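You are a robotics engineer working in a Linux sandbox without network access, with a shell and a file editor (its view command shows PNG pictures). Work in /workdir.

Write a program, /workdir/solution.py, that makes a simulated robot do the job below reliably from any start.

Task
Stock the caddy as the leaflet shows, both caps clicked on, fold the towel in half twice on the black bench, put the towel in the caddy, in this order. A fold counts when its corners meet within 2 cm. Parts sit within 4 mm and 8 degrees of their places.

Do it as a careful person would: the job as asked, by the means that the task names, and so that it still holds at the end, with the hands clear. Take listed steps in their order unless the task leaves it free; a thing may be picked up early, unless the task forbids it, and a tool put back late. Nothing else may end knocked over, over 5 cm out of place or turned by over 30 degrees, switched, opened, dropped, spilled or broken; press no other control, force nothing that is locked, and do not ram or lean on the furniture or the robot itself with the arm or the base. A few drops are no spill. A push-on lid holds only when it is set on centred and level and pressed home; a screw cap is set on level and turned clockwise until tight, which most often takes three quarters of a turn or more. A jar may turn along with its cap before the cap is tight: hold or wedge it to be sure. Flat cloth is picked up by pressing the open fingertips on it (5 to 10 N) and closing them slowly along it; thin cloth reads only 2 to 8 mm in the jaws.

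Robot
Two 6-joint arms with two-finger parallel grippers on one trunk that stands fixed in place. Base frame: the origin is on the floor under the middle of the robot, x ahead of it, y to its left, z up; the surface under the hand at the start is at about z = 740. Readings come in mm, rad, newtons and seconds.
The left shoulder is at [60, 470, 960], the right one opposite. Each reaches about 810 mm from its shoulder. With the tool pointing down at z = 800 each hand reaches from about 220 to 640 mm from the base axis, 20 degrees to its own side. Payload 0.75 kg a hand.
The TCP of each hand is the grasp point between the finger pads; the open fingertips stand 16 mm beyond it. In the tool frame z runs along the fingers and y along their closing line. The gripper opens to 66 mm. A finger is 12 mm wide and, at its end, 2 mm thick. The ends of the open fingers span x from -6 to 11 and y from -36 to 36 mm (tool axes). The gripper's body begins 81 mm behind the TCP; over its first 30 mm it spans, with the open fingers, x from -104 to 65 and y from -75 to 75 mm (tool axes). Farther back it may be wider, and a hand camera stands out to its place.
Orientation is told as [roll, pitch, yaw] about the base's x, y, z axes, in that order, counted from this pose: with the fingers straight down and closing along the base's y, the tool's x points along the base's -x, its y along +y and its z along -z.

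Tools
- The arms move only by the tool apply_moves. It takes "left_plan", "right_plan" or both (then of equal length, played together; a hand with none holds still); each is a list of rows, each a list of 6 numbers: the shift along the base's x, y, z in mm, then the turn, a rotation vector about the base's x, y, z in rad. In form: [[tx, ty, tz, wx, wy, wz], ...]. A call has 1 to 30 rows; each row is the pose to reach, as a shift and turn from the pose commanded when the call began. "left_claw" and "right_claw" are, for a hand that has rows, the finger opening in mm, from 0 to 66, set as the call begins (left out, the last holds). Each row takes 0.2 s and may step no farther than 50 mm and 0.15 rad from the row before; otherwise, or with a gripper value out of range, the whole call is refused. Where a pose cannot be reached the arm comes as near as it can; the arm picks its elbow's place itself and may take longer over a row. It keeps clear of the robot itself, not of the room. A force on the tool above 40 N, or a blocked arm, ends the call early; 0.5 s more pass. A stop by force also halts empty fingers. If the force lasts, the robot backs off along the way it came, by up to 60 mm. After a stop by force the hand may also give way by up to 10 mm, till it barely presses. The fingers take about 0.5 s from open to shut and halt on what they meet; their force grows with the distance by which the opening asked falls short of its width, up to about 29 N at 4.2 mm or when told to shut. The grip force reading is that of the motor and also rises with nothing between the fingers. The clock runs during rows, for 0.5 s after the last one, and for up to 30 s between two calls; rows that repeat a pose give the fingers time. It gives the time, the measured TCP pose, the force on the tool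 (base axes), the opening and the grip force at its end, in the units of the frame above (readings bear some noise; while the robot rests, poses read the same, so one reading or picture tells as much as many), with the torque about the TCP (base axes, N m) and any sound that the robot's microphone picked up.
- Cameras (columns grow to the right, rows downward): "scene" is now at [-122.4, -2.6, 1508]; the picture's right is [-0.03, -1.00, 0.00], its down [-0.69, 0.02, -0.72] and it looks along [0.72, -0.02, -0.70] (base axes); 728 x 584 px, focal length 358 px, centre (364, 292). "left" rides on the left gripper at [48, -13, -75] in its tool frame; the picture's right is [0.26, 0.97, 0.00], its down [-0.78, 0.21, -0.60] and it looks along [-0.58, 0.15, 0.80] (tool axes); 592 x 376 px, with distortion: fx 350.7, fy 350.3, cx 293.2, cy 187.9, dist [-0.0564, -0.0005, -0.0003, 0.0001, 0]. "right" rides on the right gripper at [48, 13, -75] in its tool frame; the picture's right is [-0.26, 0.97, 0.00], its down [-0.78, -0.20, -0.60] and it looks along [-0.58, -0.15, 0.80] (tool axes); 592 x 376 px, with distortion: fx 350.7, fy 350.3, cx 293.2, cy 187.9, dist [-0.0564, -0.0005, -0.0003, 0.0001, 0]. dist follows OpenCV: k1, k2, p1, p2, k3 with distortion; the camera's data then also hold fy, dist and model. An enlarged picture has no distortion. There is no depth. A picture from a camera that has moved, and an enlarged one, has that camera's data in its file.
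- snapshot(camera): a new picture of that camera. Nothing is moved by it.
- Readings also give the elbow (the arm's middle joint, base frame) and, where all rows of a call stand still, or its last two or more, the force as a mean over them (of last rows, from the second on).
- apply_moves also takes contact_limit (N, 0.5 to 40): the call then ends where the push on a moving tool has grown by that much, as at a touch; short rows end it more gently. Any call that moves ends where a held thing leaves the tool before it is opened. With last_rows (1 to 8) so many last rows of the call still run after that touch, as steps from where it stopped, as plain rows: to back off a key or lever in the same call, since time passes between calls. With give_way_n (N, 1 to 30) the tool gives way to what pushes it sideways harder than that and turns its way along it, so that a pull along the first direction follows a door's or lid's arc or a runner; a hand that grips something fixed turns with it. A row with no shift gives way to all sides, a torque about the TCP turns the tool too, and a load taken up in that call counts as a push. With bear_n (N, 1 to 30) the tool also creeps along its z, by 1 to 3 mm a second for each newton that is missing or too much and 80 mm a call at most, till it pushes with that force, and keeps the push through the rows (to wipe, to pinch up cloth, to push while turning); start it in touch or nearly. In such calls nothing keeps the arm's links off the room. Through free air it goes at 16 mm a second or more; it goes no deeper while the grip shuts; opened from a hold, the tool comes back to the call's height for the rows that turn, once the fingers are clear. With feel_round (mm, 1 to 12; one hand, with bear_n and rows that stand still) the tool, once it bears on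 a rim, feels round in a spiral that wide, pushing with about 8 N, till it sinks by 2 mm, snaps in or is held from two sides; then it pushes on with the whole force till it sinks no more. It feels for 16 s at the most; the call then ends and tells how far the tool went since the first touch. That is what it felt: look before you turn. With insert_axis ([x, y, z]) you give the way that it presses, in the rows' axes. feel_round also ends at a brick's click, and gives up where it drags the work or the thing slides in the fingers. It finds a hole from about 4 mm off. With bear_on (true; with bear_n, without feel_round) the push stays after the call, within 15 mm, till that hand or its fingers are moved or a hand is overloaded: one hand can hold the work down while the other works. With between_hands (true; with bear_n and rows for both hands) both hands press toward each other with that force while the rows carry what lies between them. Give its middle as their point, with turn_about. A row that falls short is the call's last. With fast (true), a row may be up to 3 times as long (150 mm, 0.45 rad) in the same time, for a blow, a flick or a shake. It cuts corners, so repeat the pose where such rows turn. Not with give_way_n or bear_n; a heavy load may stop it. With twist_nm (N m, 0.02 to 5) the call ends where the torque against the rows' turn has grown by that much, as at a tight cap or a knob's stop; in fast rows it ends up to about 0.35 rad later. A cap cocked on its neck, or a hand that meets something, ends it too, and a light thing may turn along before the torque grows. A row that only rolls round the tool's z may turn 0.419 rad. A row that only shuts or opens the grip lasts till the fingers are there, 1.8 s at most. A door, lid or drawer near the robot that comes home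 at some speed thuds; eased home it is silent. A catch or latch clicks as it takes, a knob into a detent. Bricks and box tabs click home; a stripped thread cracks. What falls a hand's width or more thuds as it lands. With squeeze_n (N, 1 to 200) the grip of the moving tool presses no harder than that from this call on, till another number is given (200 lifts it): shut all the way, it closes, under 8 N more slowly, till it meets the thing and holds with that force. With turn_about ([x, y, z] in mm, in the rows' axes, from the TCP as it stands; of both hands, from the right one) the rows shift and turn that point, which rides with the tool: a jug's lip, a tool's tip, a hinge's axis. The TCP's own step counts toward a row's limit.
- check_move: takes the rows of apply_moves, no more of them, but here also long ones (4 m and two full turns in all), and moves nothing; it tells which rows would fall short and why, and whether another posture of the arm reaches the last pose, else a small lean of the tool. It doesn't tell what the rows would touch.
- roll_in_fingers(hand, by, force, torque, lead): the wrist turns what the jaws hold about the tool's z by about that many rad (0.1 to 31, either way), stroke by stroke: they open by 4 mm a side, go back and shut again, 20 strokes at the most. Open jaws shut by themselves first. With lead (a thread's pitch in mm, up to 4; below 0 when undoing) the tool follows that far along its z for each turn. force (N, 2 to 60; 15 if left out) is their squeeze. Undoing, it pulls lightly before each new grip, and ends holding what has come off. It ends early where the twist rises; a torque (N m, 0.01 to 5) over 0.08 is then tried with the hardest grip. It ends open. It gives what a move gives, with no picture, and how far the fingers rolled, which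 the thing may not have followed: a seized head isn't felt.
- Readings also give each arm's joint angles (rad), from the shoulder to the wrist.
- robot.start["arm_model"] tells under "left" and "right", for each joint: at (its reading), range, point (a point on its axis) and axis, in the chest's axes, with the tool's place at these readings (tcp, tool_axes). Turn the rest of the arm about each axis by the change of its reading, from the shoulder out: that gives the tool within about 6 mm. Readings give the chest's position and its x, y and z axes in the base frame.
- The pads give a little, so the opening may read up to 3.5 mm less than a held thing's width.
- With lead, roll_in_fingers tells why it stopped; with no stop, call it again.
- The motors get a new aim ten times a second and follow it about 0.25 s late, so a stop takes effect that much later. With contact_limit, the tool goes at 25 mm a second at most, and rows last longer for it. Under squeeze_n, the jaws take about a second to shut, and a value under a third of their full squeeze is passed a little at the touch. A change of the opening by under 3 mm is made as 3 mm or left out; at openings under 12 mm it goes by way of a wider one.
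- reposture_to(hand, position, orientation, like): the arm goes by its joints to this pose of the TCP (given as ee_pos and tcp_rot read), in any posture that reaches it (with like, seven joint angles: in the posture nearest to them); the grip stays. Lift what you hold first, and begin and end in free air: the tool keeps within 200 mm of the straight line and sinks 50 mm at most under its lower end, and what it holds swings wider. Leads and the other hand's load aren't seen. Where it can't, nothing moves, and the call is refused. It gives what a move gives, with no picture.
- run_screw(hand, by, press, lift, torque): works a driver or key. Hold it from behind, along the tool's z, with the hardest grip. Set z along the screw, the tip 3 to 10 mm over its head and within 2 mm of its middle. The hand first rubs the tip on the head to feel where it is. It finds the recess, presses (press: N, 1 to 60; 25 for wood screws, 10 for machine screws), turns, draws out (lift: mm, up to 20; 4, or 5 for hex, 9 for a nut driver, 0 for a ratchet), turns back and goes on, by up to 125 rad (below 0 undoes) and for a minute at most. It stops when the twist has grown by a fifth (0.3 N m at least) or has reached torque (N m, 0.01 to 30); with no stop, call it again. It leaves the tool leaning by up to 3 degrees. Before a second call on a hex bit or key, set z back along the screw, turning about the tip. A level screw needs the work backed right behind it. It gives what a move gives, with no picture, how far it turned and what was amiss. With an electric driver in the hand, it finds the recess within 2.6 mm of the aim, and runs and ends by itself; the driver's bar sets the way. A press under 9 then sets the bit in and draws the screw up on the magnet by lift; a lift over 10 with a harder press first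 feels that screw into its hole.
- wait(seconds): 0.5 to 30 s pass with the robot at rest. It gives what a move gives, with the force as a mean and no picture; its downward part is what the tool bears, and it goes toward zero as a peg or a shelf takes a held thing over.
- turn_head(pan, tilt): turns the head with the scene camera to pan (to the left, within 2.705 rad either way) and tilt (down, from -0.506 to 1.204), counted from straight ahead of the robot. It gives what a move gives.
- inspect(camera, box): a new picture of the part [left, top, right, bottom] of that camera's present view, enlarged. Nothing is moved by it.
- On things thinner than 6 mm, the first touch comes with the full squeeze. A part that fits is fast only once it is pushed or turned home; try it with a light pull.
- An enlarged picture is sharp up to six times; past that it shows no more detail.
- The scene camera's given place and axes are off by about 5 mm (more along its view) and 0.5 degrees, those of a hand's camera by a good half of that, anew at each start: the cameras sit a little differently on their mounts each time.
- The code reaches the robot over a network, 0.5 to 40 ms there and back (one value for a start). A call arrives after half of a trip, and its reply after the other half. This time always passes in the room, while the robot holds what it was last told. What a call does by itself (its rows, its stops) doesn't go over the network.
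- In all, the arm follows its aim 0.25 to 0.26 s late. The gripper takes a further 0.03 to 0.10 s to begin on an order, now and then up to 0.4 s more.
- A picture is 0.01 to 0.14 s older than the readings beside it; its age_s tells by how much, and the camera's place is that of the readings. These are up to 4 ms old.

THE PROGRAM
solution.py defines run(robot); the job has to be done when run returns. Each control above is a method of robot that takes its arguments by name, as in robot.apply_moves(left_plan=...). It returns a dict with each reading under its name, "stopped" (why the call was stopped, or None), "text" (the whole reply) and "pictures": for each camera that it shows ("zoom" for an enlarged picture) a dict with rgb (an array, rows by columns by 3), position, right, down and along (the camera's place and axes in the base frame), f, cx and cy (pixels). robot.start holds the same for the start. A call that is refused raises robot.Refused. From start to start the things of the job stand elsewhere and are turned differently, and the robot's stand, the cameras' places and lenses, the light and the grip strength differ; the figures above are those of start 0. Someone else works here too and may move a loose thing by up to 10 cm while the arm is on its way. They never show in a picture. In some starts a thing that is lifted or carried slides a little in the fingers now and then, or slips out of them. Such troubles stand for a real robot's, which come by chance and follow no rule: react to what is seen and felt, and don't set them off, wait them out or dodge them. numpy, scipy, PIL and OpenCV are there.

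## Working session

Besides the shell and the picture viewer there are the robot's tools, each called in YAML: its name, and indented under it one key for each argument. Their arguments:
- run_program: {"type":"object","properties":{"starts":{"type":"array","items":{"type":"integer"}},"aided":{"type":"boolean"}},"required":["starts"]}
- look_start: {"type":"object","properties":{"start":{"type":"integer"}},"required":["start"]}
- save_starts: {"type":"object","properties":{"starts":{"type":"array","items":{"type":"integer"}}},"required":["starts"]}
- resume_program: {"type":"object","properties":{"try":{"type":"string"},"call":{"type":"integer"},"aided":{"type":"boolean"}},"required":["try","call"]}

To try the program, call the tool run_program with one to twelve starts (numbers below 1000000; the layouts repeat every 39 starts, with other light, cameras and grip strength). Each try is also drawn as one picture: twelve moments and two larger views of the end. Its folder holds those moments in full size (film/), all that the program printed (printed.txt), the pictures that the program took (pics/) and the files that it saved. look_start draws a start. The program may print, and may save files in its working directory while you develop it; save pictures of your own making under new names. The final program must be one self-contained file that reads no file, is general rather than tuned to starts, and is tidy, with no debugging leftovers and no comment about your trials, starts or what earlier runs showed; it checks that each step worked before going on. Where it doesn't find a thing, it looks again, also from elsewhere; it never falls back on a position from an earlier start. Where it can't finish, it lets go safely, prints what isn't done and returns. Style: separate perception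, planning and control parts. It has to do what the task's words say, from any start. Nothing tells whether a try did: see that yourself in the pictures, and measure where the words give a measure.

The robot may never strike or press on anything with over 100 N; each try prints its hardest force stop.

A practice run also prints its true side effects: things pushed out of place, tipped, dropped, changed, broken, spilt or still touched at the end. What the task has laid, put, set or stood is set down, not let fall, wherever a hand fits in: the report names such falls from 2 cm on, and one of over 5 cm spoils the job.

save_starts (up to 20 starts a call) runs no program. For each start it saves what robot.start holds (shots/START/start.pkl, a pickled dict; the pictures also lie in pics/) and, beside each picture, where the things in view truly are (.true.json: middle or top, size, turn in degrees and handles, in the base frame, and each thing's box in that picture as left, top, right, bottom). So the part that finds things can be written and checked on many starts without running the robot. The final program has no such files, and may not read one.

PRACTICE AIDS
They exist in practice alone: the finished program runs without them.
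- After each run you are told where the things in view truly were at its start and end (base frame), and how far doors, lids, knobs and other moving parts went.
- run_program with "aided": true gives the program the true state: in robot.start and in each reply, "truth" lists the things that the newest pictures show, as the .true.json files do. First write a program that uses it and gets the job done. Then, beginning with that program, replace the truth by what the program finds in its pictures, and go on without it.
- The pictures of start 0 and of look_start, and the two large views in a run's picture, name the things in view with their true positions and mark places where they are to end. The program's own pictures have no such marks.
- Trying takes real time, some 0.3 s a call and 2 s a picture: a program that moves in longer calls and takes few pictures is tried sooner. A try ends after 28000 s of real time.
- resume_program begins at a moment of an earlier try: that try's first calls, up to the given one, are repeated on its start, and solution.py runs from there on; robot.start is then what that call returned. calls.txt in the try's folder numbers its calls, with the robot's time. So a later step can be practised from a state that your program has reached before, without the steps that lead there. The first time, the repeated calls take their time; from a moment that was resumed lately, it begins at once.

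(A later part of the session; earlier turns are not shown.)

run_program:
  starts: [9,48,87,37,27,23]
  aided: true

```text
start 9: the program ran to its end; ended at 174 s after 91 calls; force stops 0; side effects: none; picture: runs/066_start9/film.png
truly, at the start (base frame, mm): round brush middle [609.0, 299.0, 768.0], turned 67.0 degrees; red tape roll middle [354.0, 438.0, 749.0], turned -143.0 degrees; blue tape roll middle [387.0, 243.0, 749.0], turned 163.0 degrees; waste bag roll middle [280.0, 439.0, 770.0], turned -11.0 degrees; peg cap middle [248.0, 339.0, 748.0], turned 49.0 degrees; peg cap middle [434.0, 389.0, 748.0], turned -149.0 degrees; towel middle [452.0, -9.0, 743.0], its own corners [[294.0, 196.0, 743.0], [305.0, -206.0, 743.0], [602.0, -208.0, 743.0], [591.0, 194.0, 743.0]], 100% lying open; black bench top [514.0, -30.0, 740.0], turned 0.0 degrees; caddy top [360.0, -375.0, 744.0], turned -90.0 degrees; caddy middle [398.0, -375.0, 790.0], turned -90.0 degrees
truly, at the end (base frame, mm): round brush middle [609.0, 299.0, 768.0], turned 67.0 degrees; red tape roll middle [354.0, 438.0, 749.0], turned -143.0 degrees; blue tape roll middle [461.0, 516.0, 749.0], turned 176.0 degrees; waste bag roll middle [280.0, 439.0, 770.0], turned -11.0 degrees; peg cap middle [248.0, 339.0, 748.0], turned 49.0 degrees; peg cap middle [406.0, 512.0, 748.0], turned -149.0 degrees; towel middle [443.0, 161.0, 746.0], its own corners [[501.0, 370.0, 743.0], [511.0, -27.0, 743.0], [511.0, -41.0, 746.0], [508.0, 358.0, 749.0]], 52% lying open; black bench top [514.0, -30.0, 740.0], turned 0.0 degrees; caddy top [360.0, -375.0, 744.0], turned -90.0 degrees; caddy middle [398.0, -375.0, 790.0], turned -90.0 degrees

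start 48: the program ran to its end; ended at 154 s after 81 calls; force stops 0; side effects: none; picture: runs/066_start48/film.png
truly, at the start (base frame, mm): round brush middle [609.0, 299.0, 768.0], turned 67.0 degrees; red tape roll middle [354.0, 438.0, 749.0], turned -143.0 degrees; blue tape roll middle [387.0, 243.0, 749.0], turned 163.0 degrees; waste bag roll middle [280.0, 439.0, 770.0], turned -11.0 degrees; peg cap middle [248.0, 339.0, 748.0], turned 49.0 degrees; peg cap middle [434.0, 389.0, 748.0], turned -149.0 degrees; towel middle [452.0, -9.0, 743.0], its own corners [[294.0, 196.0, 743.0], [305.0, -206.0, 743.0], [602.0, -208.0, 743.0], [591.0, 194.0, 743.0]], 100% lying open; black bench top [514.0, -30.0, 740.0], turned 0.0 degrees; caddy top [360.0, -375.0, 744.0], turned -90.0 degrees; caddy middle [398.0, -375.0, 790.0], turned -90.0 degrees; leaflet middle [714.0, -281.0, 873.0], turned -88.0 degrees
truly, at the end (base frame, mm): round brush middle [609.0, 299.0, 768.0], turned 67.0 degrees; red tape roll middle [354.0, 438.0, 749.0], turned -143.0 degrees; blue tape roll middle [344.0, 516.0, 749.0], turned 163.0 degrees; waste bag roll middle [280.0, 439.0, 770.0], turned -11.0 degrees; peg cap middle [248.0, 339.0, 748.0], turned 49.0 degrees; peg cap middle [404.0, 515.0, 748.0], turned -150.0 degrees; towel middle [428.0, 139.0, 746.0], its own corners [[490.0, 349.0, 743.0], [496.0, -52.0, 743.0], [490.0, -65.0, 747.0], [497.0, 333.0, 749.0]], 53% lying open; black bench top [514.0, -30.0, 740.0], turned 0.0 degrees; caddy top [360.0, -375.0, 744.0], turned -90.0 degrees; caddy middle [398.0, -375.0, 790.0], turned -90.0 degrees

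start 87: the program ran to its end; ended at 157 s after 83 calls; force stops 0; side effects: none; picture: runs/066_start87/film.png
truly, at the start (base frame, mm): round brush middle [609.0, 299.0, 768.0], turned 67.0 degrees; red tape roll middle [354.0, 438.0, 749.0], turned -143.0 degrees; blue tape roll middle [387.0, 243.0, 749.0], turned 163.0 degrees; waste bag roll middle [280.0, 439.0, 770.0], turned -11.0 degrees; peg cap middle [248.0, 339.0, 748.0], turned 49.0 degrees; peg cap middle [434.0, 389.0, 748.0], turned -149.0 degrees; towel middle [452.0, -9.0, 743.0], its own corners [[294.0, 196.0, 743.0], [305.0, -206.0, 743.0], [602.0, -208.0, 743.0], [591.0, 194.0, 743.0]], 100% lying open; black bench top [514.0, -30.0, 740.0], turned 0.0 degrees; caddy top [360.0, -375.0, 744.0], turned -90.0 degrees; caddy middle [398.0, -375.0, 790.0], turned -90.0 degrees
truly, at the end (base frame, mm): round brush middle [609.0, 299.0, 768.0], turned 67.0 degrees; red tape roll middle [354.0, 438.0, 749.0], turned -143.0 degrees; blue tape roll middle [343.0, 515.0, 749.0], turned 163.0 degrees; waste bag roll middle [280.0, 439.0, 770.0], turned -11.0 degrees; peg cap middle [248.0, 339.0, 748.0], turned 49.0 degrees; peg cap middle [404.0, 514.0, 748.0], turned -149.0 degrees; towel middle [437.0, 151.0, 746.0], its own corners [[503.0, 360.0, 743.0], [500.0, -41.0, 743.0], [503.0, -52.0, 748.0], [508.0, 346.0, 749.0]], 53% lying open; black bench top [514.0, -30.0, 740.0], turned 0.0 degrees; caddy top [360.0, -375.0, 744.0], turned -90.0 degrees; caddy middle [398.0, -375.0, 790.0], turned -90.0 degrees

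start 37: the program ran to its end; ended at 179 s after 90 calls; force stops 0; side effects: none; picture: runs/066_start37/film.png
truly, at the start (base frame, mm): round brush middle [358.0, 423.0, 768.0], turned 113.0 degrees; red tape roll middle [572.0, 416.0, 749.0], turned 31.0 degrees; blue tape roll middle [478.0, 237.0, 749.0], turned -101.0 degrees; waste bag roll middle [501.0, 487.0, 770.0], turned -97.0 degrees; peg cap middle [356.0, 302.0, 748.0], turned 112.0 degrees; peg cap middle [563.0, 286.0, 748.0], turned -41.0 degrees; towel middle [516.0, -44.0, 743.0], its own corners [[365.0, 166.0, 743.0], [363.0, -236.0, 743.0], [660.0, -247.0, 743.0], [662.0, 154.0, 743.0]], 100% lying open; black bench top [614.0, -30.0, 740.0], turned 0.0 degrees; caddy top [460.0, -375.0, 744.0], turned -90.0 degrees; caddy middle [498.0, -375.0, 790.0], turned -90.0 degrees
truly, at the end (base frame, mm): round brush middle [345.0, 512.0, 768.0], turned 113.0 degrees; red tape roll middle [572.0, 416.0, 749.0], turned 31.0 degrees; blue tape roll middle [406.0, 515.0, 749.0], turned -101.0 degrees; waste bag roll middle [470.0, 477.0, 756.0], turned -63.0 degrees; peg cap middle [464.0, 513.0, 748.0], turned 112.0 degrees; peg cap middle [532.0, 513.0, 748.0], turned -47.0 degrees; towel middle [451.0, 155.0, 746.0], its own corners [[513.0, 364.0, 743.0], [507.0, -38.0, 743.0], [512.0, -49.0, 747.0], [529.0, 351.0, 746.0]], 54% lying open; black bench top [614.0, -30.0, 740.0], turned 0.0 degrees; caddy top [460.0, -375.0, 744.0], turned -90.0 degrees; caddy middle [498.0, -375.0, 790.0], turned -90.0 degrees

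start 27: the program ran to its end; ended at 159 s after 80 calls; force stops 0; side effects: none; picture: runs/066_start27/film.png
truly, at the start (base frame, mm): round brush middle [417.0, 453.0, 768.0], turned -120.0 degrees; red tape roll middle [681.0, 152.0, 749.0], turned -125.0 degrees; blue tape roll middle [342.0, 334.0, 749.0], turned 35.0 degrees; waste bag roll middle [481.0, 223.0, 770.0], turned -109.0 degrees; peg cap middle [618.0, 357.0, 748.0], turned 127.0 degrees; peg cap middle [593.0, 235.0, 748.0], turned -39.0 degrees; towel middle [470.0, -26.0, 743.0], its own corners [[329.0, 191.0, 743.0], [309.0, -211.0, 743.0], [605.0, -236.0, 743.0], [625.0, 166.0, 743.0]], 100% lying open; black bench top [614.0, -30.0, 740.0], turned 0.0 degrees; caddy top [460.0, -375.0, 744.0], turned -90.0 degrees
truly, at the end (base frame, mm): round brush middle [417.0, 441.0, 768.0], turned -118.0 degrees; red tape roll middle [681.0, 152.0, 749.0], turned -125.0 degrees; blue tape roll middle [405.0, 516.0, 749.0], turned 34.0 degrees; waste bag roll middle [345.0, 516.0, 770.0], turned -111.0 degrees; peg cap middle [618.0, 357.0, 748.0], turned 127.0 degrees; peg cap middle [595.0, 238.0, 748.0], turned -47.0 degrees; towel middle [436.0, 157.0, 746.0], its own corners [[475.0, 368.0, 743.0], [506.0, -30.0, 743.0], [507.0, -43.0, 746.0], [495.0, 355.0, 747.0]], 52% lying open; black bench top [614.0, -30.0, 740.0], turned 0.0 degrees; caddy top [460.0, -375.0, 744.0], turned -90.0 degrees; caddy middle [498.0, -375.0, 790.0], turned -90.0 degrees

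start 23: the program ran to its end; ended at 213 s after 102 calls; force stops 0; side effects: none; picture: runs/066_start23/film.png
truly, at the start (base frame, mm): round brush middle [291.0, 258.0, 768.0], turned -108.0 degrees; red tape roll middle [744.0, 230.0, 749.0], turned -55.0 degrees; blue tape roll middle [450.0, 245.0, 749.0], turned 56.0 degrees; waste bag roll middle [440.0, 438.0, 770.0], turned -33.0 degrees; peg cap middle [629.0, 247.0, 748.0], turned -99.0 degrees; peg cap middle [562.0, 209.0, 748.0], turned -4.0 degrees; towel middle [432.0, -39.0, 743.0], its own corners [[295.0, 180.0, 743.0], [267.0, -221.0, 743.0], [563.0, -251.0, 743.0], [590.0, 150.0, 743.0]], 100% lying open; black bench top [564.0, -30.0, 740.0], turned 0.0 degrees; caddy top [410.0, -375.0, 744.0], turned -90.0 degrees; caddy middle [448.0, -375.0, 790.0], turned -90.0 degrees
truly, at the end (base frame, mm): round brush middle [348.0, 518.0, 768.0], turned -107.0 degrees; red tape roll middle [744.0, 230.0, 749.0], turned -55.0 degrees; blue tape roll middle [466.0, 164.0, 749.0], turned 74.0 degrees; waste bag roll middle [440.0, 438.0, 770.0], turned -33.0 degrees; peg cap middle [629.0, 247.0, 748.0], turned -99.0 degrees; peg cap middle [469.0, 514.0, 748.0], turned -6.0 degrees; towel middle [429.0, 158.0, 749.0], its own corners [[489.0, 367.0, 743.0], [492.0, -28.0, 743.0], [492.0, -42.0, 746.0], [490.0, 351.0, 749.0]], 52% lying open; black bench top [564.0, -30.0, 740.0], turned 0.0 degrees; caddy top [410.0, -375.0, 744.0], turned -90.0 degrees; caddy middle [448.0, -375.0, 790.0], turned -90.0 degrees
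```

```bash
cd /workdir && for n in s180 s205 s230 lin; do echo $n; grep -h "F1P $n" runs/066_*/log.txt | sed 's/\.0\b//g; s/, /,/g; s/.*off//' | tr '\n' '|'; echo; done; grep -h "FAIL\|RES F1\|out of reach" runs/066*/log.txt | cut -c1-200
```

```text
s180
 [3,-16] [0,-14]| [2,-15] [0,-14]| [10,-13] [26,-32]| [7,-14] [25,-32]| [9,-11] [6,-11]| [13,-12] [4,-11]| [5,-15] [-3,-12]| [10,-16] [-2,-13]| [5,-12] [4,-9]| [7,-13] [4,-11]| [11,-13] [20,-32]| [8,-15] [20,-31]|
s205
 [2,-17] [0,-15]| [2,-16] [0,-14]| [8,-13] [1,-15]| [8,-13] [17,-29]| [11,-13] [1,-12]| [11,-11] [4,-11]| [11,-14] [0,-12]| [7,-16] [-1,-13]| [8,-12] [1,-9]| [11,-12] [3,-10]| [10,-14] [-6,-12]| [8,-13] [0,-15]|
s230
 [-1,-16] [0,-14]| [0,-17] [-1,-15]| [10,-13] [1,-12]| [20,-13] [1,-13]| [9,-11] [3,-11]| [14,-12] [2,-12]| [8,-15] [-5,-11]| [7,-16] [-6,-13]| [9,-12] [2,-10]| [6,-14] [1,-11]| [11,-13] [-2,-11]| [8,-12] [-1,-14]|
lin
 [2,-17] [0,-14]| [1,-15] [-1,-15]| [7,-13] [0,-11]| [6,-14] [14,-32]| [13,-12] [4,-12]| [16,-12] [5,-12]| [7,-14] [-2,-10]| [11,-13] [-1,-13]| [10,-12] [4,-11]| [6,-15] [3,-10]| [13,-15] [-4,-11]| [10,-13] [0,-14]|
RES F1 [1.0, -16.0] [0.0, -14.0]
RES F1 [20.0, -13.0] [1.0, -13.0]
RES F1 [16.0, -13.0] [5.0, -11.0]
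RES F1 [7.0, -16.0] [-6.0, -13.0]
RES F1 [5.0, -14.0] [3.0, -11.0]
RES F1 [7.0, -12.0] [0.0, -14.0]
```

```bash
cd /workdir; cat mk2.sh; cat src/a_geom.py src/b_view.py src/c_fit.py src/d_hand.py
```

```text
#!/bin/bash
cd /workdir; f=""; for a in "$@"; do f="$f src/$a.py"; done; cat $f > solution.py; python3 -m py_compile solution.py; rm -rf /tmp/var_*; date
"""Stocks the clean-up caddy, folds the towel twice and lays it in the caddy.

Lengths are in mm, angles in rad, places in the robot's base frame.
The file has four parts: geometry, perception, planning and control.
"""
import copy

import cv2
import numpy as np
from scipy.spatial.transform import Rotation

# ======================================================================
# Geometry
# ======================================================================

UP = np.array([0.0, 0.0, 1.0])
TOOL_DOWN = np.diag([-1.0, 1.0, -1.0])
SIDES = {"left": 1.0, "right": -1.0}


class Failure(Exception):
    """A step cannot be done."""


def vec(*values):
    return np.array(values, float)


def norm(v):
    return float(np.linalg.norm(v))


def unit(v):
    return np.asarray(v, float) / max(norm(v), 1e-9)


def turn(w):
    """Rotation matrix of a rotation vector."""
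    return cv2.Rodrigues(np.asarray(w, float))[0]


def turn_of(matrix):
    """Rotation vector of a rotation matrix."""
    return Rotation.from_matrix(matrix).as_rotvec()


def turn_between(a, b):
    """The smallest rotation that takes direction a to direction b."""
    axis = np.cross(unit(a), unit(b))
    return turn(unit(axis) * np.arctan2(norm(axis), unit(a) @ unit(b)))


def heading(v):
    return float(np.arctan2(v[1], v[0]))


def along(angle):
    return vec(np.cos(angle), np.sin(angle), 0.0)


def wrap(angle):
    return (angle + np.pi) % (2 * np.pi) - np.pi


def at_height(point, z):
    return vec(point[0], point[1], z)


def tool_axes(yaw, lean=0.0, roll=0.0):
    """Tool orientation: the fingers lean toward the heading yaw and close across it."""
    return turn([0, 0, yaw]) @ turn([0, -lean, 0]) @ turn([roll, 0, 0]) @ TOOL_DOWN


# ======================================================================
# Perception
# ======================================================================

class View:
    """A picture together with its camera."""

    def __init__(self, picture, balance=(1.0, 1.0, 1.0)):
        self.eye = np.array(picture["position"], float)
        self.axes = turn(turn_of(np.array([picture["right"], picture["down"], picture["along"]], float).T))
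        self.focal = vec(picture["f"], picture.get("fy", picture["f"]))
        self.centre = vec(picture["cx"], picture["cy"])
        self.bend = np.array(picture.get("dist", [0.0, 0.0]), float)[:2]
        self.size = np.array(picture["rgb"].shape[1::-1])
        evened = np.minimum(picture["rgb"] * np.float32(balance), np.float32(255 * min(balance)))
        self.rgb = cv2.GaussianBlur(evened, (0, 0), 0.8)
        self.tones = np.sqrt(self.rgb + 4)
        self.hue, self.saturation, self.value = cv2.split(cv2.cvtColor(self.rgb, cv2.COLOR_RGB2HSV))
        self.hidden = np.zeros(self.hue.shape, np.float32)

    def swell(self, flat):
        square = np.minimum((flat ** 2).sum(-1, keepdims=True), 2.5)
        return 1 + self.bend[0] * square + self.bend[1] * square ** 2

    def project(self, points):
        local = (np.asarray(points, float) - self.eye) @ self.axes
        flat = local[..., :2] / np.maximum(local[..., 2:], 1.0)
        return flat * self.swell(flat) * self.focal + self.centre

    def rays(self, pixels):
        flat = bent = (np.asarray(pixels, float) - self.centre) / self.focal
        for _ in range(4):
            flat = bent / self.swell(flat)
        return np.concatenate([flat, np.ones_like(flat[..., :1])], -1) @ self.axes.T

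    def at_level(self, pixels, z):
        """Where the rays through these pixels meet a level plane."""
        rays = self.rays(pixels)
        return self.eye + rays * (z - self.eye[2]) / np.minimum(rays[..., 2:], -1e-3)

    def scale(self, point):
        """Pixels to a mm at this point."""
        return self.focal[0] / max((point - self.eye) @ self.axes[:, 2], 20.0)

    def shows(self, pixels, margin=3):
        return ((pixels > margin) & (pixels < self.size - margin)).all(-1)

    @staticmethod
    def sample(image, pixels):
        grid = (pixels - 0.5).astype(np.float32).reshape(len(pixels), -1, 2)
        values = cv2.remap(image, grid, None, cv2.INTER_LINEAR, borderMode=cv2.BORDER_REPLICATE)
        return values.reshape(pixels.shape[:-1] + image.shape[2:])

    def tint(self, low, high, least_saturation, least_value=22.0):
        """From 0 to 1, how well each pixel's hue lies between low and high degrees."""
        away = np.abs((self.hue - (low + high) / 2 + 180) % 360 - 180) - (high - low) / 2
        return (np.clip(0.5 - away / 4, 0, 1) * np.clip(0.5 + (self.saturation - least_saturation) / 0.1, 0, 1)
                * np.clip(0.5 + (self.value - least_value) / 10, 0, 1))


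class Pose:
    """Where a thing's own frame lies."""

    def __init__(self, origin, axes=None):
        self.origin = np.array(origin, float)
        self.axes = np.eye(3) if axes is None else axes

    def __call__(self, points):
        return np.asarray(points, float) @ self.axes.T + self.origin

    def __matmul__(self, other):
        return Pose(self(other.origin), self.axes @ other.axes)

    def inverse(self):
        return Pose(-self.axes.T @ self.origin, self.axes.T)

    def shifted(self, shift):
        return Pose(self.origin + shift, self.axes)

    def turned(self, rotation, pivot):
        return Pose(rotation @ (self.origin - pivot) + pivot, rotation @ self.axes)

    @property
    def tilt(self):
        return float(np.arccos(np.clip(self.axes[2, 2], -1, 1)))


def edge_line(a, b, spacing=5.0):
    """Points along a straight edge, each with its direction."""
    a, b = np.array(a, float), np.array(b, float)
    count = max(2, int(norm(b - a) / spacing))
    shares = (np.arange(count)[:, None] + 0.5) / count
    return np.hstack([a + (b - a) * shares, np.tile(unit(b - a), (count, 1))])


def edge_ring(centre, radius, count, first=0.0, last=2 * np.pi):
    """Points along a level arc, each with its direction."""
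    angles = first + (last - first) * (np.arange(count) + 0.5) / count
    outward = np.stack([np.cos(angles), np.sin(angles), 0 * angles], 1)
    return np.hstack([centre + radius * outward, np.sign(last - first) * np.cross(UP, outward)])


def edge_pixels(view, edges, pose):
    """Where edge points fall in the picture, and the unit normals to their right."""
    pixels = view.project(pose(edges[:, :3]))
    ahead = view.project(pose(edges[:, :3] + 0.05 * edges[:, 3:])) - pixels
    ahead /= np.linalg.norm(ahead, axis=1, keepdims=True) + 1e-12
    return pixels, np.stack([-ahead[:, 1], ahead[:, 0]], 1)


def in_plain_sight(view, pixels):
    return view.shows(pixels) & (view.sample(view.hidden, pixels[:, None])[:, 0] < 0.01)


def find_edges(view, pixels, normals, width, likeness=None):
    """The best edge within so many pixels along each normal, and whether there is one.

    With a likeness map, edges count more where it falls off along the normal.
    """
    steps = np.arange(-width - 1, width + 1.01, 0.5)
    line = pixels[:, None] + steps[:, None] * normals[:, None]
    aside = np.arange(-2, 3)[:, None] * (normals[:, ::-1] * [1, -1])[:, None, None]
    tones = view.sample(view.tones, line[:, :, None] + aside).mean(2)
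    slope = np.linalg.norm(tones[:, 2:] - tones[:, :-2], axis=2)
    steps, line = steps[2:-2], line[:, 2:-2]
    before, here, after = slope[:, :-2], slope[:, 1:-1], slope[:, 2:]
    merit = (here >= before) & (here > after) & (here > 0.08)
    merit = merit * np.minimum(here, 0.6) * np.exp(-(steps / width) ** 2)
    if likeness is not None:
        step = 3 * normals[:, None]
        merit *= 0.25 + np.clip(view.sample(likeness, line - step) - view.sample(likeness, line + step), -0.2, 1)
    best = (np.arange(len(pixels)), merit.argmax(1))
    bend = np.minimum(before[best] - 2 * here[best] + after[best], -1e-9)
    found = line[best] + np.clip(0.25 * (before[best] - after[best]) / bend, -0.5, 0.5)[:, None] * normals
    return found, (merit[best] > 0) & in_plain_sight(view, found)


def fit_pose(view, model, guess, pivot, widths, slack, likeness=None):
    """Lay a model's edges on the picture's; gives the pose and how many edge points agree.

    model(eye) gives the edges as seen from there. slack is how far the guess may be off:
    three turns about the pivot, then three shifts.
    """
    pose, change = guess, np.zeros(6)
    centre = guess(pivot)

    def changed(by):
        return guess.turned(turn(by[:3]), centre).shifted(by[3:])

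    agreeing = seen = 0
    for width in widths:
        edges = model(pose.inverse()(view.eye))
        pixels, normals = edge_pixels(view, edges, pose)
        sighted = in_plain_sight(view, pixels)
        seen = int(sighted.sum())
        if seen < 8:
            return guess, 0, seen
        found, good = find_edges(view, pixels[sighted], normals[sighted], width, likeness)
        points, found, normals = edges[sighted, :3][good], found[good], normals[sighted][good]

        def misses(by):
            return ((view.project(changed(by)(points)) - found) * normals).sum(1)

        for _ in range(3):
            miss = misses(change)
            slopes = np.stack([(misses(change + 1e-4 * row) - miss) / 1e-4 for row in np.eye(6)], 1)
            weights = 1 / ((0.3 * width) ** 2 + miss ** 2) / 4
            prior = 1 / np.square(slack)
            change = change - np.linalg.solve(slopes.T @ (slopes * weights[:, None]) + np.diag(prior),
                                              slopes.T @ (weights * miss) + prior * change)
        pose = changed(change)
        agreeing = int((np.abs(misses(change)) < 1.2).sum())
    return pose, agreeing, seen


def grid(*spans, step):
    """All shifts within these half spans along x, y and z."""
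    ticks = [step * np.arange(-int(span / step), int(span / step) + 1) for span in spans]
    return np.stack(np.meshgrid(*ticks), -1).reshape(-1, 3)


def contrasts(view, edges, pose, shifts, likeness, depth):
    """For each shift of the pose, how much the likeness falls off across the edges, 1 at best."""
    normals = edge_pixels(view, edges, pose)[1] * max(2.0, depth * view.scale(pose(edges[:, :3].mean(0))))
    pixels = view.project(pose(edges[:, :3]) + shifts[:, None])
    sighted = view.shows(pixels) & (view.sample(view.hidden, pixels) < 0.01)
    fall = view.sample(likeness, pixels - normals) - view.sample(likeness, pixels + normals)
    if fall.ndim == 3:
        fall = np.linalg.norm(fall, axis=2)
    return (np.clip(fall, -1, 1) * sighted).sum(1) / np.maximum(sighted.sum(1), 0.5 * len(edges))


def search_pose(view, edges, guess, spans, step, likeness):
    """The shift of a guess at which the edges enclose the likeness best, and that contrast."""
    shifts = grid(*spans, step=step)
    scores = contrasts(view, edges, guess, shifts, likeness, 0.8 * step)
    return guess.shifted(shifts[scores.argmax()]), float(scores.max())


class Solid:
    """A round thing, as convex pieces that each have a profile of (radius, height)."""

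    def __init__(self, pieces, core=0.0):
        self.core = core
        self.radius = max(radius for piece in pieces for radius, _ in piece)
        self.height = max(height for piece in pieces for _, height in piece)
        self.middle = vec(0, 0, self.height / 2)
        self.clouds = [np.vstack([edge_ring(vec(0, 0, height), radius, 60)[:, :3] for radius, height in piece])
                       for piece in pieces]

    def flatten(self, points, eye):
        """Points as seen from the eye, on a plane through the middle."""
        sight = unit(self.middle - eye)
        right = unit(np.cross(sight, vec(0.013, 0.007, 1)))
        local = (points - eye) @ np.array([right, np.cross(sight, right), sight]).T
        return np.float32(local[:, :2] / np.maximum(local[:, 2:], 1) * norm(self.middle - eye))

    def hulls(self, eye):
        """Each piece's outline as a closed run of points."""
        return [cloud[cv2.convexHull(self.flatten(cloud, eye), returnPoints=False, clockwise=True)[:, 0]]
                for cloud in self.clouds]

    def covers(self, points, eye, hulls):
        """Which points lie within the given outlines, as seen from the eye."""
        flat, within = self.flatten(points, eye), np.zeros(len(points), bool)
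        for hull in hulls:
            corners = self.flatten(hull, eye)
            sides, offsets = np.roll(corners, -1, 0) - corners, flat[:, None] - corners
            within |= (sides[:, 0] * offsets[..., 1] - sides[:, 1] * offsets[..., 0] < 0).all(1)
        return within

    def edges(self, eye):
        """The outline and the rim of the core, running so that the body lies to the left."""
        hulls, runs = self.hulls(eye), []
        for i, hull in enumerate(hulls):
            hull = np.vstack([hull, hull[:1]])
            marks = np.r_[0, np.cumsum(np.linalg.norm(np.diff(self.flatten(hull, eye), axis=0), axis=1))]
            stations = np.linspace(0, marks[-1], 64, endpoint=False)
            behind, here, ahead = (np.stack([np.interp((stations + step) % marks[-1], marks, column)
                                             for column in hull.T], 1) for step in (-1, 0, 1))
            runs.append(np.hstack([here, (ahead - behind) / 2])[~self.covers(here, eye, hulls[:i] + hulls[i + 1:])])
        if self.core and not 0 < eye[2] < self.height:
            above = eye[2] > 0
            runs.append(edge_ring(vec(0, 0, self.height * above), self.core, 32, 0, 2 * np.pi * (-1 if above else 1)))
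        return np.vstack(runs)


def rounded(radius, low, high, below, above):
    """Profile of a cylinder whose lower and upper edges are rounded by these radii."""
    angles = np.linspace(0, np.pi / 2, 5)
    return ([(radius - below * (1 - np.sin(a)), low + below * (1 - np.cos(a))) for a in angles[:5 if below else 1]]
            + [(radius - above * (1 - np.cos(a)), high - above * (1 - np.sin(a))) for a in angles[:5 if above else 1]])


def finger_corners(opening, side):
    """A finger's outline in the tool frame, as the hand camera sees it: outer edge, tip, inner edge."""
    corners = np.array([[15.4, 17.8, -20.0], [8.5, 0.5, 16.3], [-1.5, 0.15, 15.3], [-20.8, 5.7, -35.0]])
    return (corners + [0, opening / 2, 0]) * [1, side, 1]


def finger_edges(opening):
    runs = []
    for side in (-1, 1):
        corners = finger_corners(opening, side)[::side]
        runs += [edge_line(a, b, min(2.6, norm(b - a) / 7))[1:-1] for a, b in zip(corners, corners[1:])]
    return np.vstack(runs)


def find_mount(view, tool, opening):
    """Where the fingers appear in the tool frame: the error of the hand camera's given place."""
    edges, darkness = finger_edges(opening), -2 * np.log(view.value + 10)
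    rough, contrast = search_pose(view, edges, tool, (8, 8, 10), 1.3, darkness)
    pose, agreeing, seen = fit_pose(view, lambda eye: edges, rough, vec(48, 0, -75), (5, 4, 3, 3),
                                    [0.005] * 3 + [3.0] * 3, darkness)
    return tool.inverse() @ pose if contrast > 0.6 and agreeing > 0.6 * seen else None


def hide_fingers(view, tool, opening):
    for side in (-1, 1):
        outer, near, far, inner = finger_corners(opening, side)
        wedge = [outer, near, far, inner, inner + [0, 0, -12], inner + [5, 60 * side, -12], outer + [6, 45 * side, 0]]
        pixels = np.int32(view.project(tool(wedge)))
        cv2.fillPoly(view.hidden, [pixels], 1.0)
        cv2.polylines(view.hidden, [pixels], True, 1.0, 9)


def grey_balance(colours):
    """Gains that take a camera's colour cast out of these colours, most of which are greys."""
    gains = np.median((colours.mean(1, keepdims=True) + 1) / (colours + 1), 0)
    for _ in range(3):
        evened = colours * gains
        greys = colours[(evened.min(1) > 0.8 * evened.max(1)) & (evened.min(1) > 30) & (evened.max(1) < 190)]
        if len(greys) > 20:
            grey = np.median(greys, 0)
            gains = grey.mean() / grey
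    return gains
```

```bash
cd /workdir && sed -n '1,/^class Towel/p' src/e_things.py; cat src/f_eyes.py src/k_kin.py
```

```text
BENCH = 740.0
TOWEL_LENGTH, TOWEL_WIDTH, TOWEL_THICKNESS = 402.0, 297.0, 6.0
STAND_SHADOW = 232.0


class Kind:
    """A kind of part: its shape and colour, its width in the jaws, the fingertips' height on it,
    and the gap to leave under it when it is let go; slide is how far it can slide in the jaws."""

    def __init__(self, name, solid, tint, width, tips, gap):
        self.name, self.solid, self.tint = name, solid, tint
        self.width, self.tips, self.gap = width, tips, gap
        self.slide = solid.height - tips

    def likeness(self, view):
        if self.tint:
            return view.tint(*self.tint)
        return 2.2 * np.log(view.rgb.min(2) + 5)

    def mask(self, view):
        if self.tint:
            return view.tint(*self.tint) > 0.5
        return (view.saturation < 0.2) & (view.value > max(110.0, 1.5 * np.percentile(view.value, 30)))


TAPE = Solid([rounded(26.5, 0, 19, 0, 0)], core=17.8)
BRUSH = Kind("brush", Solid([rounded(15.9, 38.2, 56, 5, 5), rounded(22, 16.4, 30.4, 0.3, 4.8)]), (20, 40, 0.28), 31, 36, 4)
RED_TAPE = Kind("red tape", TAPE, (-20, 22, 0.3), 53, 6, 6)
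BLUE_TAPE = Kind("blue tape", TAPE, (205, 250, 0.3), 53, 6, 6)
BAG_ROLL = Kind("bag roll", Solid([rounded(15.7, 0, 60, 0, 0)], core=7.9), (64, 152, 0.22), 31, 32, 4)
CAP = Kind("cap", Solid([rounded(19, 0, 16.2, 0, 3.6)]), None, 37, 5.5, 8)


class Sighting:
    """A fitted pose, with how well the picture bears it out."""

    def __init__(self, kind, pose, contrast, agreeing, seen):
        self.kind, self.pose, self.contrast, self.seen = kind, pose, contrast, seen
        self.by_scene = True
        self.share = agreeing / max(seen, 1)
        self.quality = self.share * min(contrast, 1.0)
        self.sure = seen > 20 and (self.share > 0.6 and contrast > 0.45 or self.share > 0.72 and contrast > 0.15)

    @property
    def foot(self):
        return self.pose.origin

    @property
    def under_grip(self):
        """The foot of an upright part that would be gripped at the same point."""
        return self.pose(self.kind.tips * UP) - self.kind.tips * UP

    @property
    def on_bench(self):
        return self.foot[2] < BENCH + 3


def fit_part(view, kind, guess, spans, slack):
    """Look for a part around a guess; slack is for its tilt, its place and its height."""
    solid, likeness, (tilt, aside, height) = kind.solid, kind.likeness(view), slack

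    def searched(pose, within):
        return search_pose(view, solid.edges(pose.inverse()(view.eye)), pose, within, 2.0, likeness)[0]

    def fitted(rough):
        widths = np.geomspace(max(5.0, 3.2 * view.scale(rough(solid.middle))), 3, 5).tolist() + [3]
        pose, agreeing, seen = fit_pose(view, solid.edges, rough, solid.middle, widths,
                                        [tilt] * 3 + [aside, aside, height], likeness)
        contrast = contrasts(view, solid.edges(pose.inverse()(view.eye)), pose, np.zeros((1, 3)), likeness, 1.5)[0]
        return Sighting(kind, pose, float(contrast), agreeing, seen)

    def merit(sighting):
        return sighting.sure, sighting.share + 0.15 * sighting.contrast

    best = max(fitted(guess), fitted(searched(guess, spans)), key=merit)
    if best.share < 0.85 and tilt > 0.03:
        middle = best.pose(solid.middle)
        tilted = [Pose(middle - axes @ solid.middle, axes)
                  for axes in (turn(0.1 * along(angle)) @ guess.axes for angle in np.arange(6) * np.pi / 3)]
        others = [fitted(searched(pose, (8, 8, 6))) for pose in tilted]
        best = max([best] + [other for other in others if other.share > best.share + 0.08], key=merit)
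    return best


def hide_part(view, kind, pose):
    for hull in kind.solid.hulls(pose.inverse()(view.eye)):
        pixels = np.int32(view.project(pose(hull)))
        cv2.fillPoly(view.hidden, [pixels], 1.0)
        cv2.polylines(view.hidden, [pixels], True, 1.0, 11)


def patches(view, mask, z, least, most):
    """Middles, at this height, of a mask's patches that measure between these areas."""
    mask = cv2.morphologyEx(np.uint8(mask & (view.hidden == 0)), cv2.MORPH_OPEN, np.ones((3, 3), np.uint8))
    _, _, stats, centres = cv2.connectedComponentsWithStats(mask)
    middles = view.at_level(centres[1:] + 0.5, z)
    return [middle for middle, area in zip(middles, stats[1:, cv2.CC_STAT_AREA])
            if least < area / view.scale(middle) ** 2 < most]


def find_parts(view, kind, ground):
    """Standing parts of one kind, the best seen first; ground(point) is the height there, or None."""
    solid, found = kind.solid, []
    size = 2 * solid.radius * max(solid.height, solid.radius)
    for middle in patches(view, kind.mask(view), BENCH + 0.6 * solid.height, 0.12 * size, 4 * size):
        level = ground(middle)
        if level is not None:
            guess = Pose(at_height(view.at_level(view.project(middle), level + 0.6 * solid.height), level))
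            sighting = fit_part(view, kind, guess, (26, 26, 0), (0.01, 8, 0.3))
            if sighting.share > 0.4 and sighting.contrast > 0.25:
                found.append(sighting)
    found.sort(key=lambda sighting: -sighting.quality)
    return [a for i, a in enumerate(found) if all(norm(a.foot - b.foot) > 2 * solid.radius - 8 for b in found[:i])]


def largest_outline(mask):
    """The pixels round a mask's largest patch, or None."""
    mask = cv2.morphologyEx(np.uint8(mask), cv2.MORPH_OPEN, np.ones((3, 3), np.uint8))
    contours = cv2.findContours(mask, cv2.RETR_EXTERNAL, cv2.CHAIN_APPROX_NONE)[0]
    best = max(contours, key=cv2.contourArea, default=None)
    return None if best is None or cv2.contourArea(best) < 400 else best[:, 0] + 0.5


def enclosing_box(points):
    """Middle, lengthwise direction, length and width of the smallest level box round these points."""
    a, b, c, _ = np.c_[cv2.boxPoints(cv2.minAreaRect(np.float32(points[:, :2]))), np.zeros(4)]
    short, long = sorted([b - a, c - b], key=norm)
    return at_height((a + c) / 2, BENCH), unit(long), norm(long), norm(short)


# The caddy's frame has its origin on the bench under the middle of the tray, and x toward the pegs.
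RIM, TRAY_FLOOR = 30.0, 4.0
TRAY_HALF = vec(117, 100)
WELL, THICK_PEG, THIN_PEG = vec(162.4, 72, RIM), vec(162.4, -4, RIM), vec(162.4, -74.6, RIM)
STUD = Solid([[(3.6, 0), (3.6, 7), (2.6, 8)]])
PEGS = [(Solid([[(15, 0), (15, 38.5), (13.5, 40)]]), THICK_PEG), (STUD, at_height(THICK_PEG, 70)),
        (Solid([[(5.7, 0), (5.7, 60.5), (4.7, 61.5)]]), THIN_PEG), (STUD, at_height(THIN_PEG, 91.5))]
RIM_LINES = [((-125, -105.9), (116, -105.9)), ((125, -108), (200.5, -108)), ((200.5, -108), (200.5, 108)),
             ((200.5, 108), (125, 108)), ((116, 105.9), (-125, 105.9)), ((-125, 105.9), (-125, -105.9)),
             ((122.1, -100), (122.1, 100))]
RIM_EDGES = np.vstack([edge_line((*a, RIM), (*b, RIM), 3.5)[1:-1] for a, b in RIM_LINES] + [edge_ring(WELL, 23.5, 40)])


class Seat:
    """A part's place in the caddy; top is the height of the rim or stud that it goes over.

    The hand aims short of the place by so much, since its camera, looking ahead, underrates the way.
    """

    def __init__(self, name, kind, place, height, top, short=0.0):
        self.name, self.kind, self.foot, self.top = name, kind, at_height(place, height), top
        self.aim = self.foot - [short, 0, 0]


LEAFLET = [Seat("the brush in the well", BRUSH, WELL, 12, RIM),
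           Seat("the red tape on the thick peg", RED_TAPE, THICK_PEG, 30, 78),
           Seat("the blue tape on the thick peg", BLUE_TAPE, THICK_PEG, 49, 78),
           Seat("the bag roll on the thin peg", BAG_ROLL, THIN_PEG, 30, 99.5, 1.5),
           Seat("a cap on the thin peg", CAP, THIN_PEG, 91.5, 99.5, 2.3),
           Seat("a cap on the thick peg", CAP, THICK_PEG, 70, 78, 0.7)]


def caddy_edges(eye, filled):
    """The edges of the caddy and of the parts on its filled seats, as far as they are seen from the eye."""
    solids = PEGS + [(seat.kind.solid, seat.foot) for seat in filled]
    runs = [RIM_EDGES] + [solid.edges(eye - foot)[::3 if solid is STUD else 1] + np.r_[foot, 0, 0, 0]
                          for solid, foot in solids]
    owners = np.repeat(np.arange(-1, len(solids)), [len(run) for run in runs])
    edges = np.vstack(runs)
    hidden = np.zeros(len(edges), bool)
    for i, (solid, foot) in enumerate(solids):
        under = (edges[:, 2] < foot[2] + solid.height - 0.5) & (owners != i)
        hidden[under] |= solid.covers(edges[under, :3] - foot, eye - foot, solid.hulls(eye - foot))
    return edges[~hidden]


def fit_caddy(view, filled, guess, pivot, span, slack):
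    """Look for the caddy within span of a guess; slack is for its tilt, its turn, its place and its height."""
    edges = caddy_edges(guess.inverse()(view.eye), filled)
    edges = edges[view.shows(view.project(guess(edges[:, :3])), -60)]
    if len(edges) < 20:
        return Sighting(None, guess, 0.0, 0, 0)
    rough, contrast = search_pose(view, edges[::2], guess, (span, span, 0), 2.0, view.tones / 0.7)
    width = max(6.0, 4 * view.scale(guess(pivot)))
    tilt, yaw, aside, height = slack
    likeness = np.max([caddy_tint(view)] + [np.float32(2) * seat.kind.mask(view) for seat in filled], axis=0)
    pose, agreeing, seen = fit_pose(view, lambda eye: caddy_edges(eye, filled), rough, pivot,
                                    np.geomspace(width, 3, 6).tolist() + [2.5],
                                    [tilt, tilt, yaw, aside, aside, height], likeness)
    return Sighting(None, pose, contrast, agreeing, seen)


def refit_caddy(view, filled, guess):
    """Find the caddy in a view whose camera may be turned by some degrees."""
    slack = (0.06, 0.06, 12, 8)
    poses = [fit_caddy(view, filled, guess.turned(turn(yaw * UP), view.eye), THICK_PEG, 36, slack).pose
             for yaw in np.linspace(-0.12, 0.12, 9)]
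    return max((fit_caddy(view, filled, pose, THICK_PEG, 4, slack) for pose in poses), key=lambda found: found.share)


def caddy_tint(view):
    return view.tint(165, 203, 0.25)


def guess_caddy(view):
    """The caddy's rough pose, both ways round: where a box of its size covers most of its colour."""
    cells = np.stack(np.meshgrid(np.arange(100, 950, 6.0), np.arange(-700, 700, 6.0), BENCH + 0.7 * RIM), -1)[:, :, 0]
    pixels = view.project(cells)
    plan = view.sample(caddy_tint(view), pixels) * view.shows(pixels).astype(np.float32)
    x, y = np.meshgrid(*[np.arange(-216, 217, 6.0)] * 2)
    found = []
    for yaw in np.radians(np.arange(-90, 90, 3)):
        outside = np.maximum(np.abs(x * np.cos(yaw) + y * np.sin(yaw)) - 165, np.abs(y * np.cos(yaw) - x * np.sin(yaw)) - 110)
        box = np.float32((outside < 0) - 1.0 * ((outside > 6) & (outside < 24)))
        scores = cv2.filter2D(plan, -1, box / (outside < 0).sum(), borderType=cv2.BORDER_CONSTANT)
        found.append((scores.max(), yaw, scores.argmax()))
    score, yaw, cell = max(found)
    middle = at_height(cells.reshape(-1, 3)[cell], BENCH)
    return [Pose(middle - 38 * along(way), turn(way * UP)) for way in (yaw, yaw + np.pi) if score > 0.2]


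def towel_tint(view):
    return np.maximum(view.tint(39, 60, 0.45), view.tint(44, 66, 0.28, 190))


def hide_towel(view):
    view.hidden[cv2.dilate(np.uint8(towel_tint(view) > 0.5), np.ones((9, 9), np.uint8)) > 0] = 1.0


class Towel:
class Eyes:
    """The three cameras, with their colour casts and the hand cameras' mounting errors taken out."""

    def __init__(self, rig):
        self.rig = rig
        self.whole = View(self.picture("scene"))
        self.balance = {side: np.ones(3) for side in SIDES}
        self.balance["scene"] = grey_balance(self.whole.rgb[::3, ::3].reshape(-1, 3))
        self.mounts = {}

    def calibrate(self, arm, bare):
        """Learn a hand camera's colour cast from bare spots of the bench."""
        view = self.hand(arm)
        pixels = view.project(bare)
        pixels = pixels[view.shows(pixels) & (view.sample(view.hidden, pixels[:, None])[:, 0] == 0)]
        if len(pixels) > 20:
            self.balance[arm.side] = self.balance[arm.side] * grey_balance(view.sample(view.rgb, pixels[:, None])[:, 0])
        dev_log("balance", arm.side, len(pixels), self.balance[arm.side])  # dev

    def picture(self, camera):
        return self.rig.call("snapshot", camera=camera)["pictures"][camera]

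    def scene(self, low, high):
        """The scene camera's view of the box between two corners, enlarged."""
        corners = [(x, y, z) for x in (low[0], high[0]) for y in (low[1], high[1]) for z in (low[2], high[2])]
        pixels = self.whole.project(corners)
        first = np.clip(pixels.min(0), 0, self.whole.size - 40)
        last = np.clip(pixels.max(0), first + 40, self.whole.size)
        picture = self.rig.call("inspect", camera="scene", box=[int(v) for v in (*first, *last)])["pictures"]["zoom"]
        return View(picture, self.balance["scene"])

    def around(self, point, half, height=60.0):
        return self.scene(point - [half, half, 0], point + [half, half, height])

    def hand(self, arm, skew=np.eye(3)):
        """A hand camera's view, the fingers blanked; skew is how the hand is turned from its reading."""
        view = View(self.picture(arm.side), self.balance[arm.side])
        position, rotation = arm.pose()
        read, view.tool = Pose(position, rotation), Pose(position, skew @ rotation)
        if self.mounts.get(arm) is None:
            self.mounts[arm] = find_mount(view, read, arm.opening)
            dev_log("mount", arm.side, self.mounts[arm] and self.mounts[arm].origin)  # dev
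        fix = view.tool @ (self.mounts[arm] or Pose(np.zeros(3))).inverse() @ read.inverse()
        view.eye, view.axes = fix(view.eye), fix.axes @ view.axes
        hide_fingers(view, view.tool, arm.opening)
        return view


class Offset:
    """How far an arm's readings lie from the scene camera's, learned where both have seen a part."""

    def __init__(self):
        self.places, self.shifts = [], []

    def learn(self, seen, read):
        if norm(read - seen) < 45:
            self.places.append(seen)
            self.shifts.append(read - seen)

    def __call__(self, point):
        """A point of the scene camera's, as the arm reads it."""
        if not self.places:
            return point
        shifts = np.array(self.shifts)
        usual = np.linalg.norm(shifts - np.median(shifts, 0), axis=1) < 16
        if not usual.any():
            return point
        places = np.vstack([np.array(self.places)[usual], point])
        kinship = 100 + 64 * np.exp(-np.square(places[:, None] - places).sum(2) / (2 * 350.0 ** 2))
        return point + kinship[-1, :-1] @ np.linalg.solve(kinship[:-1, :-1] + 2 * np.eye(usual.sum()), shifts[usual])


# ======================================================================
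# Planning
# ======================================================================

class Chain:
    """Kinematics of one arm, and how its soft joints trail their aim."""

    MOVING = [0, 1, 3, 4, 5, 6]

    def __init__(self, start, side):
        model = start["arm_model"][side]
        origin, axes = np.array(start["chest position"]), np.array(start["chest axes"])
        self.home = np.array(model["at"])[self.MOVING]
        self.limits = np.array(model["range"])[self.MOVING]
        self.points = np.array(model["point"])[self.MOVING] @ axes + origin
        self.axes = [unit(a) for a in np.array(model["axis"])[self.MOVING] @ axes]
        self.tcp = np.array(model["tcp"]) @ axes + origin
        self.tool = turn(turn_of((np.array(model["tool_axes"]) @ axes).T))
        self.shoulder = self.points[1]
        self.hand_length = norm(self.tcp - self.points[4])
        self.length = norm(self.points[2] - self.shoulder) + norm(self.points[4] - self.points[2])

    def stretch(self, position, rotation):
        """How far the wrist is from the shoulder at this pose, as a share of the arm's length."""
        return norm(position - self.hand_length * rotation[:, 2] - self.shoulder) / self.length

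    def least_lean(self, point):
        """How far the tool has to lean away from the shoulder to reach a point with ease."""
        leans, offset = np.arange(-0.3, 1.2, 0.02), point - self.shoulder
        wrist = np.hypot(norm(offset[:2]) - self.hand_length * np.sin(leans), offset[2] + self.hand_length * np.cos(leans))
        return min(leans[wrist < 0.95 * self.length], default=np.inf)

    def leaning(self, tips, yaw, tilt=np.eye(3), toward=None):
        """Tool axes at this yaw and tilt that lean no more than it takes to get the fingertips to a point.

        They lean toward the given heading, or else toward the yaw, which keeps both fingertips level.
        """
        hinge = np.cross(along(yaw if toward is None else toward), UP)
        choices = [tilt @ turn(lean * hinge) @ tool_axes(yaw) for lean in np.arange(0, 1.0, 0.02)]
        return min(choices, key=lambda axes: max(0.955, self.stretch(tips - fingertip(axes), axes)))

    def reaching(self, tips, yaw):
        """Like leaning, but straight away from the shoulder, where the arm's readings err alike."""
        return self.leaning(tips, yaw, toward=self.outward(tips))

    def outward(self, point):
        return heading(point - self.shoulder)

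    def forward(self, joints):
        """TCP, tool axes and Jacobian at these joint angles."""
        rot, shift, points, axes = np.eye(3), np.zeros(3), [], []
        for point, axis, angle in zip(self.points, self.axes, joints - self.home):
            points.append(rot @ point + shift)
            axes.append(rot @ axis)
            step = turn(axis * angle)
            shift = shift + rot @ (point - step @ point)
            rot = rot @ step
        tcp, axes = rot @ self.tcp + shift, np.array(axes)
        return tcp, rot @ self.tool, np.vstack([np.cross(axes, tcp - np.array(points)).T, axes.T])

    def inverse(self, position, rotation, joints):
        """Joint angles for a pose, found from a nearby posture."""
        joints = np.array(joints, float)
        outward = position - self.hand_length * rotation[:, 2] - self.shoulder
        position = position - outward * max(0.0, 1 - 0.992 * self.length / norm(outward))
        for _ in range(25):
            tcp, axes, jacobian = self.forward(joints)
            error = np.r_[position - tcp, 200 * turn_of(rotation @ axes.T)]
            if np.abs(error).max() < 0.03:
                break
            jacobian[3:] *= 200
            step = np.linalg.solve(jacobian.T @ jacobian + 25 * np.eye(6), jacobian.T @ error)
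            joints = np.clip(joints + step * min(1.0, 0.4 / np.abs(step).max()), *self.limits.T)
        return joints

    def trailing(self, position):
        """Per joint: its sag under gravity, and half the width of its friction band."""
        radius = norm((position - self.shoulder)[:2])
        sag = vec(0, 1.5 + 0.036 * radius, 9.5, 0, 1.5, 0)
        band = vec(4.5, 0.5 + 0.024 * radius, 8.5, 2.5, 2.0, 4.0)
        return sag / 1000, band / 1000
```

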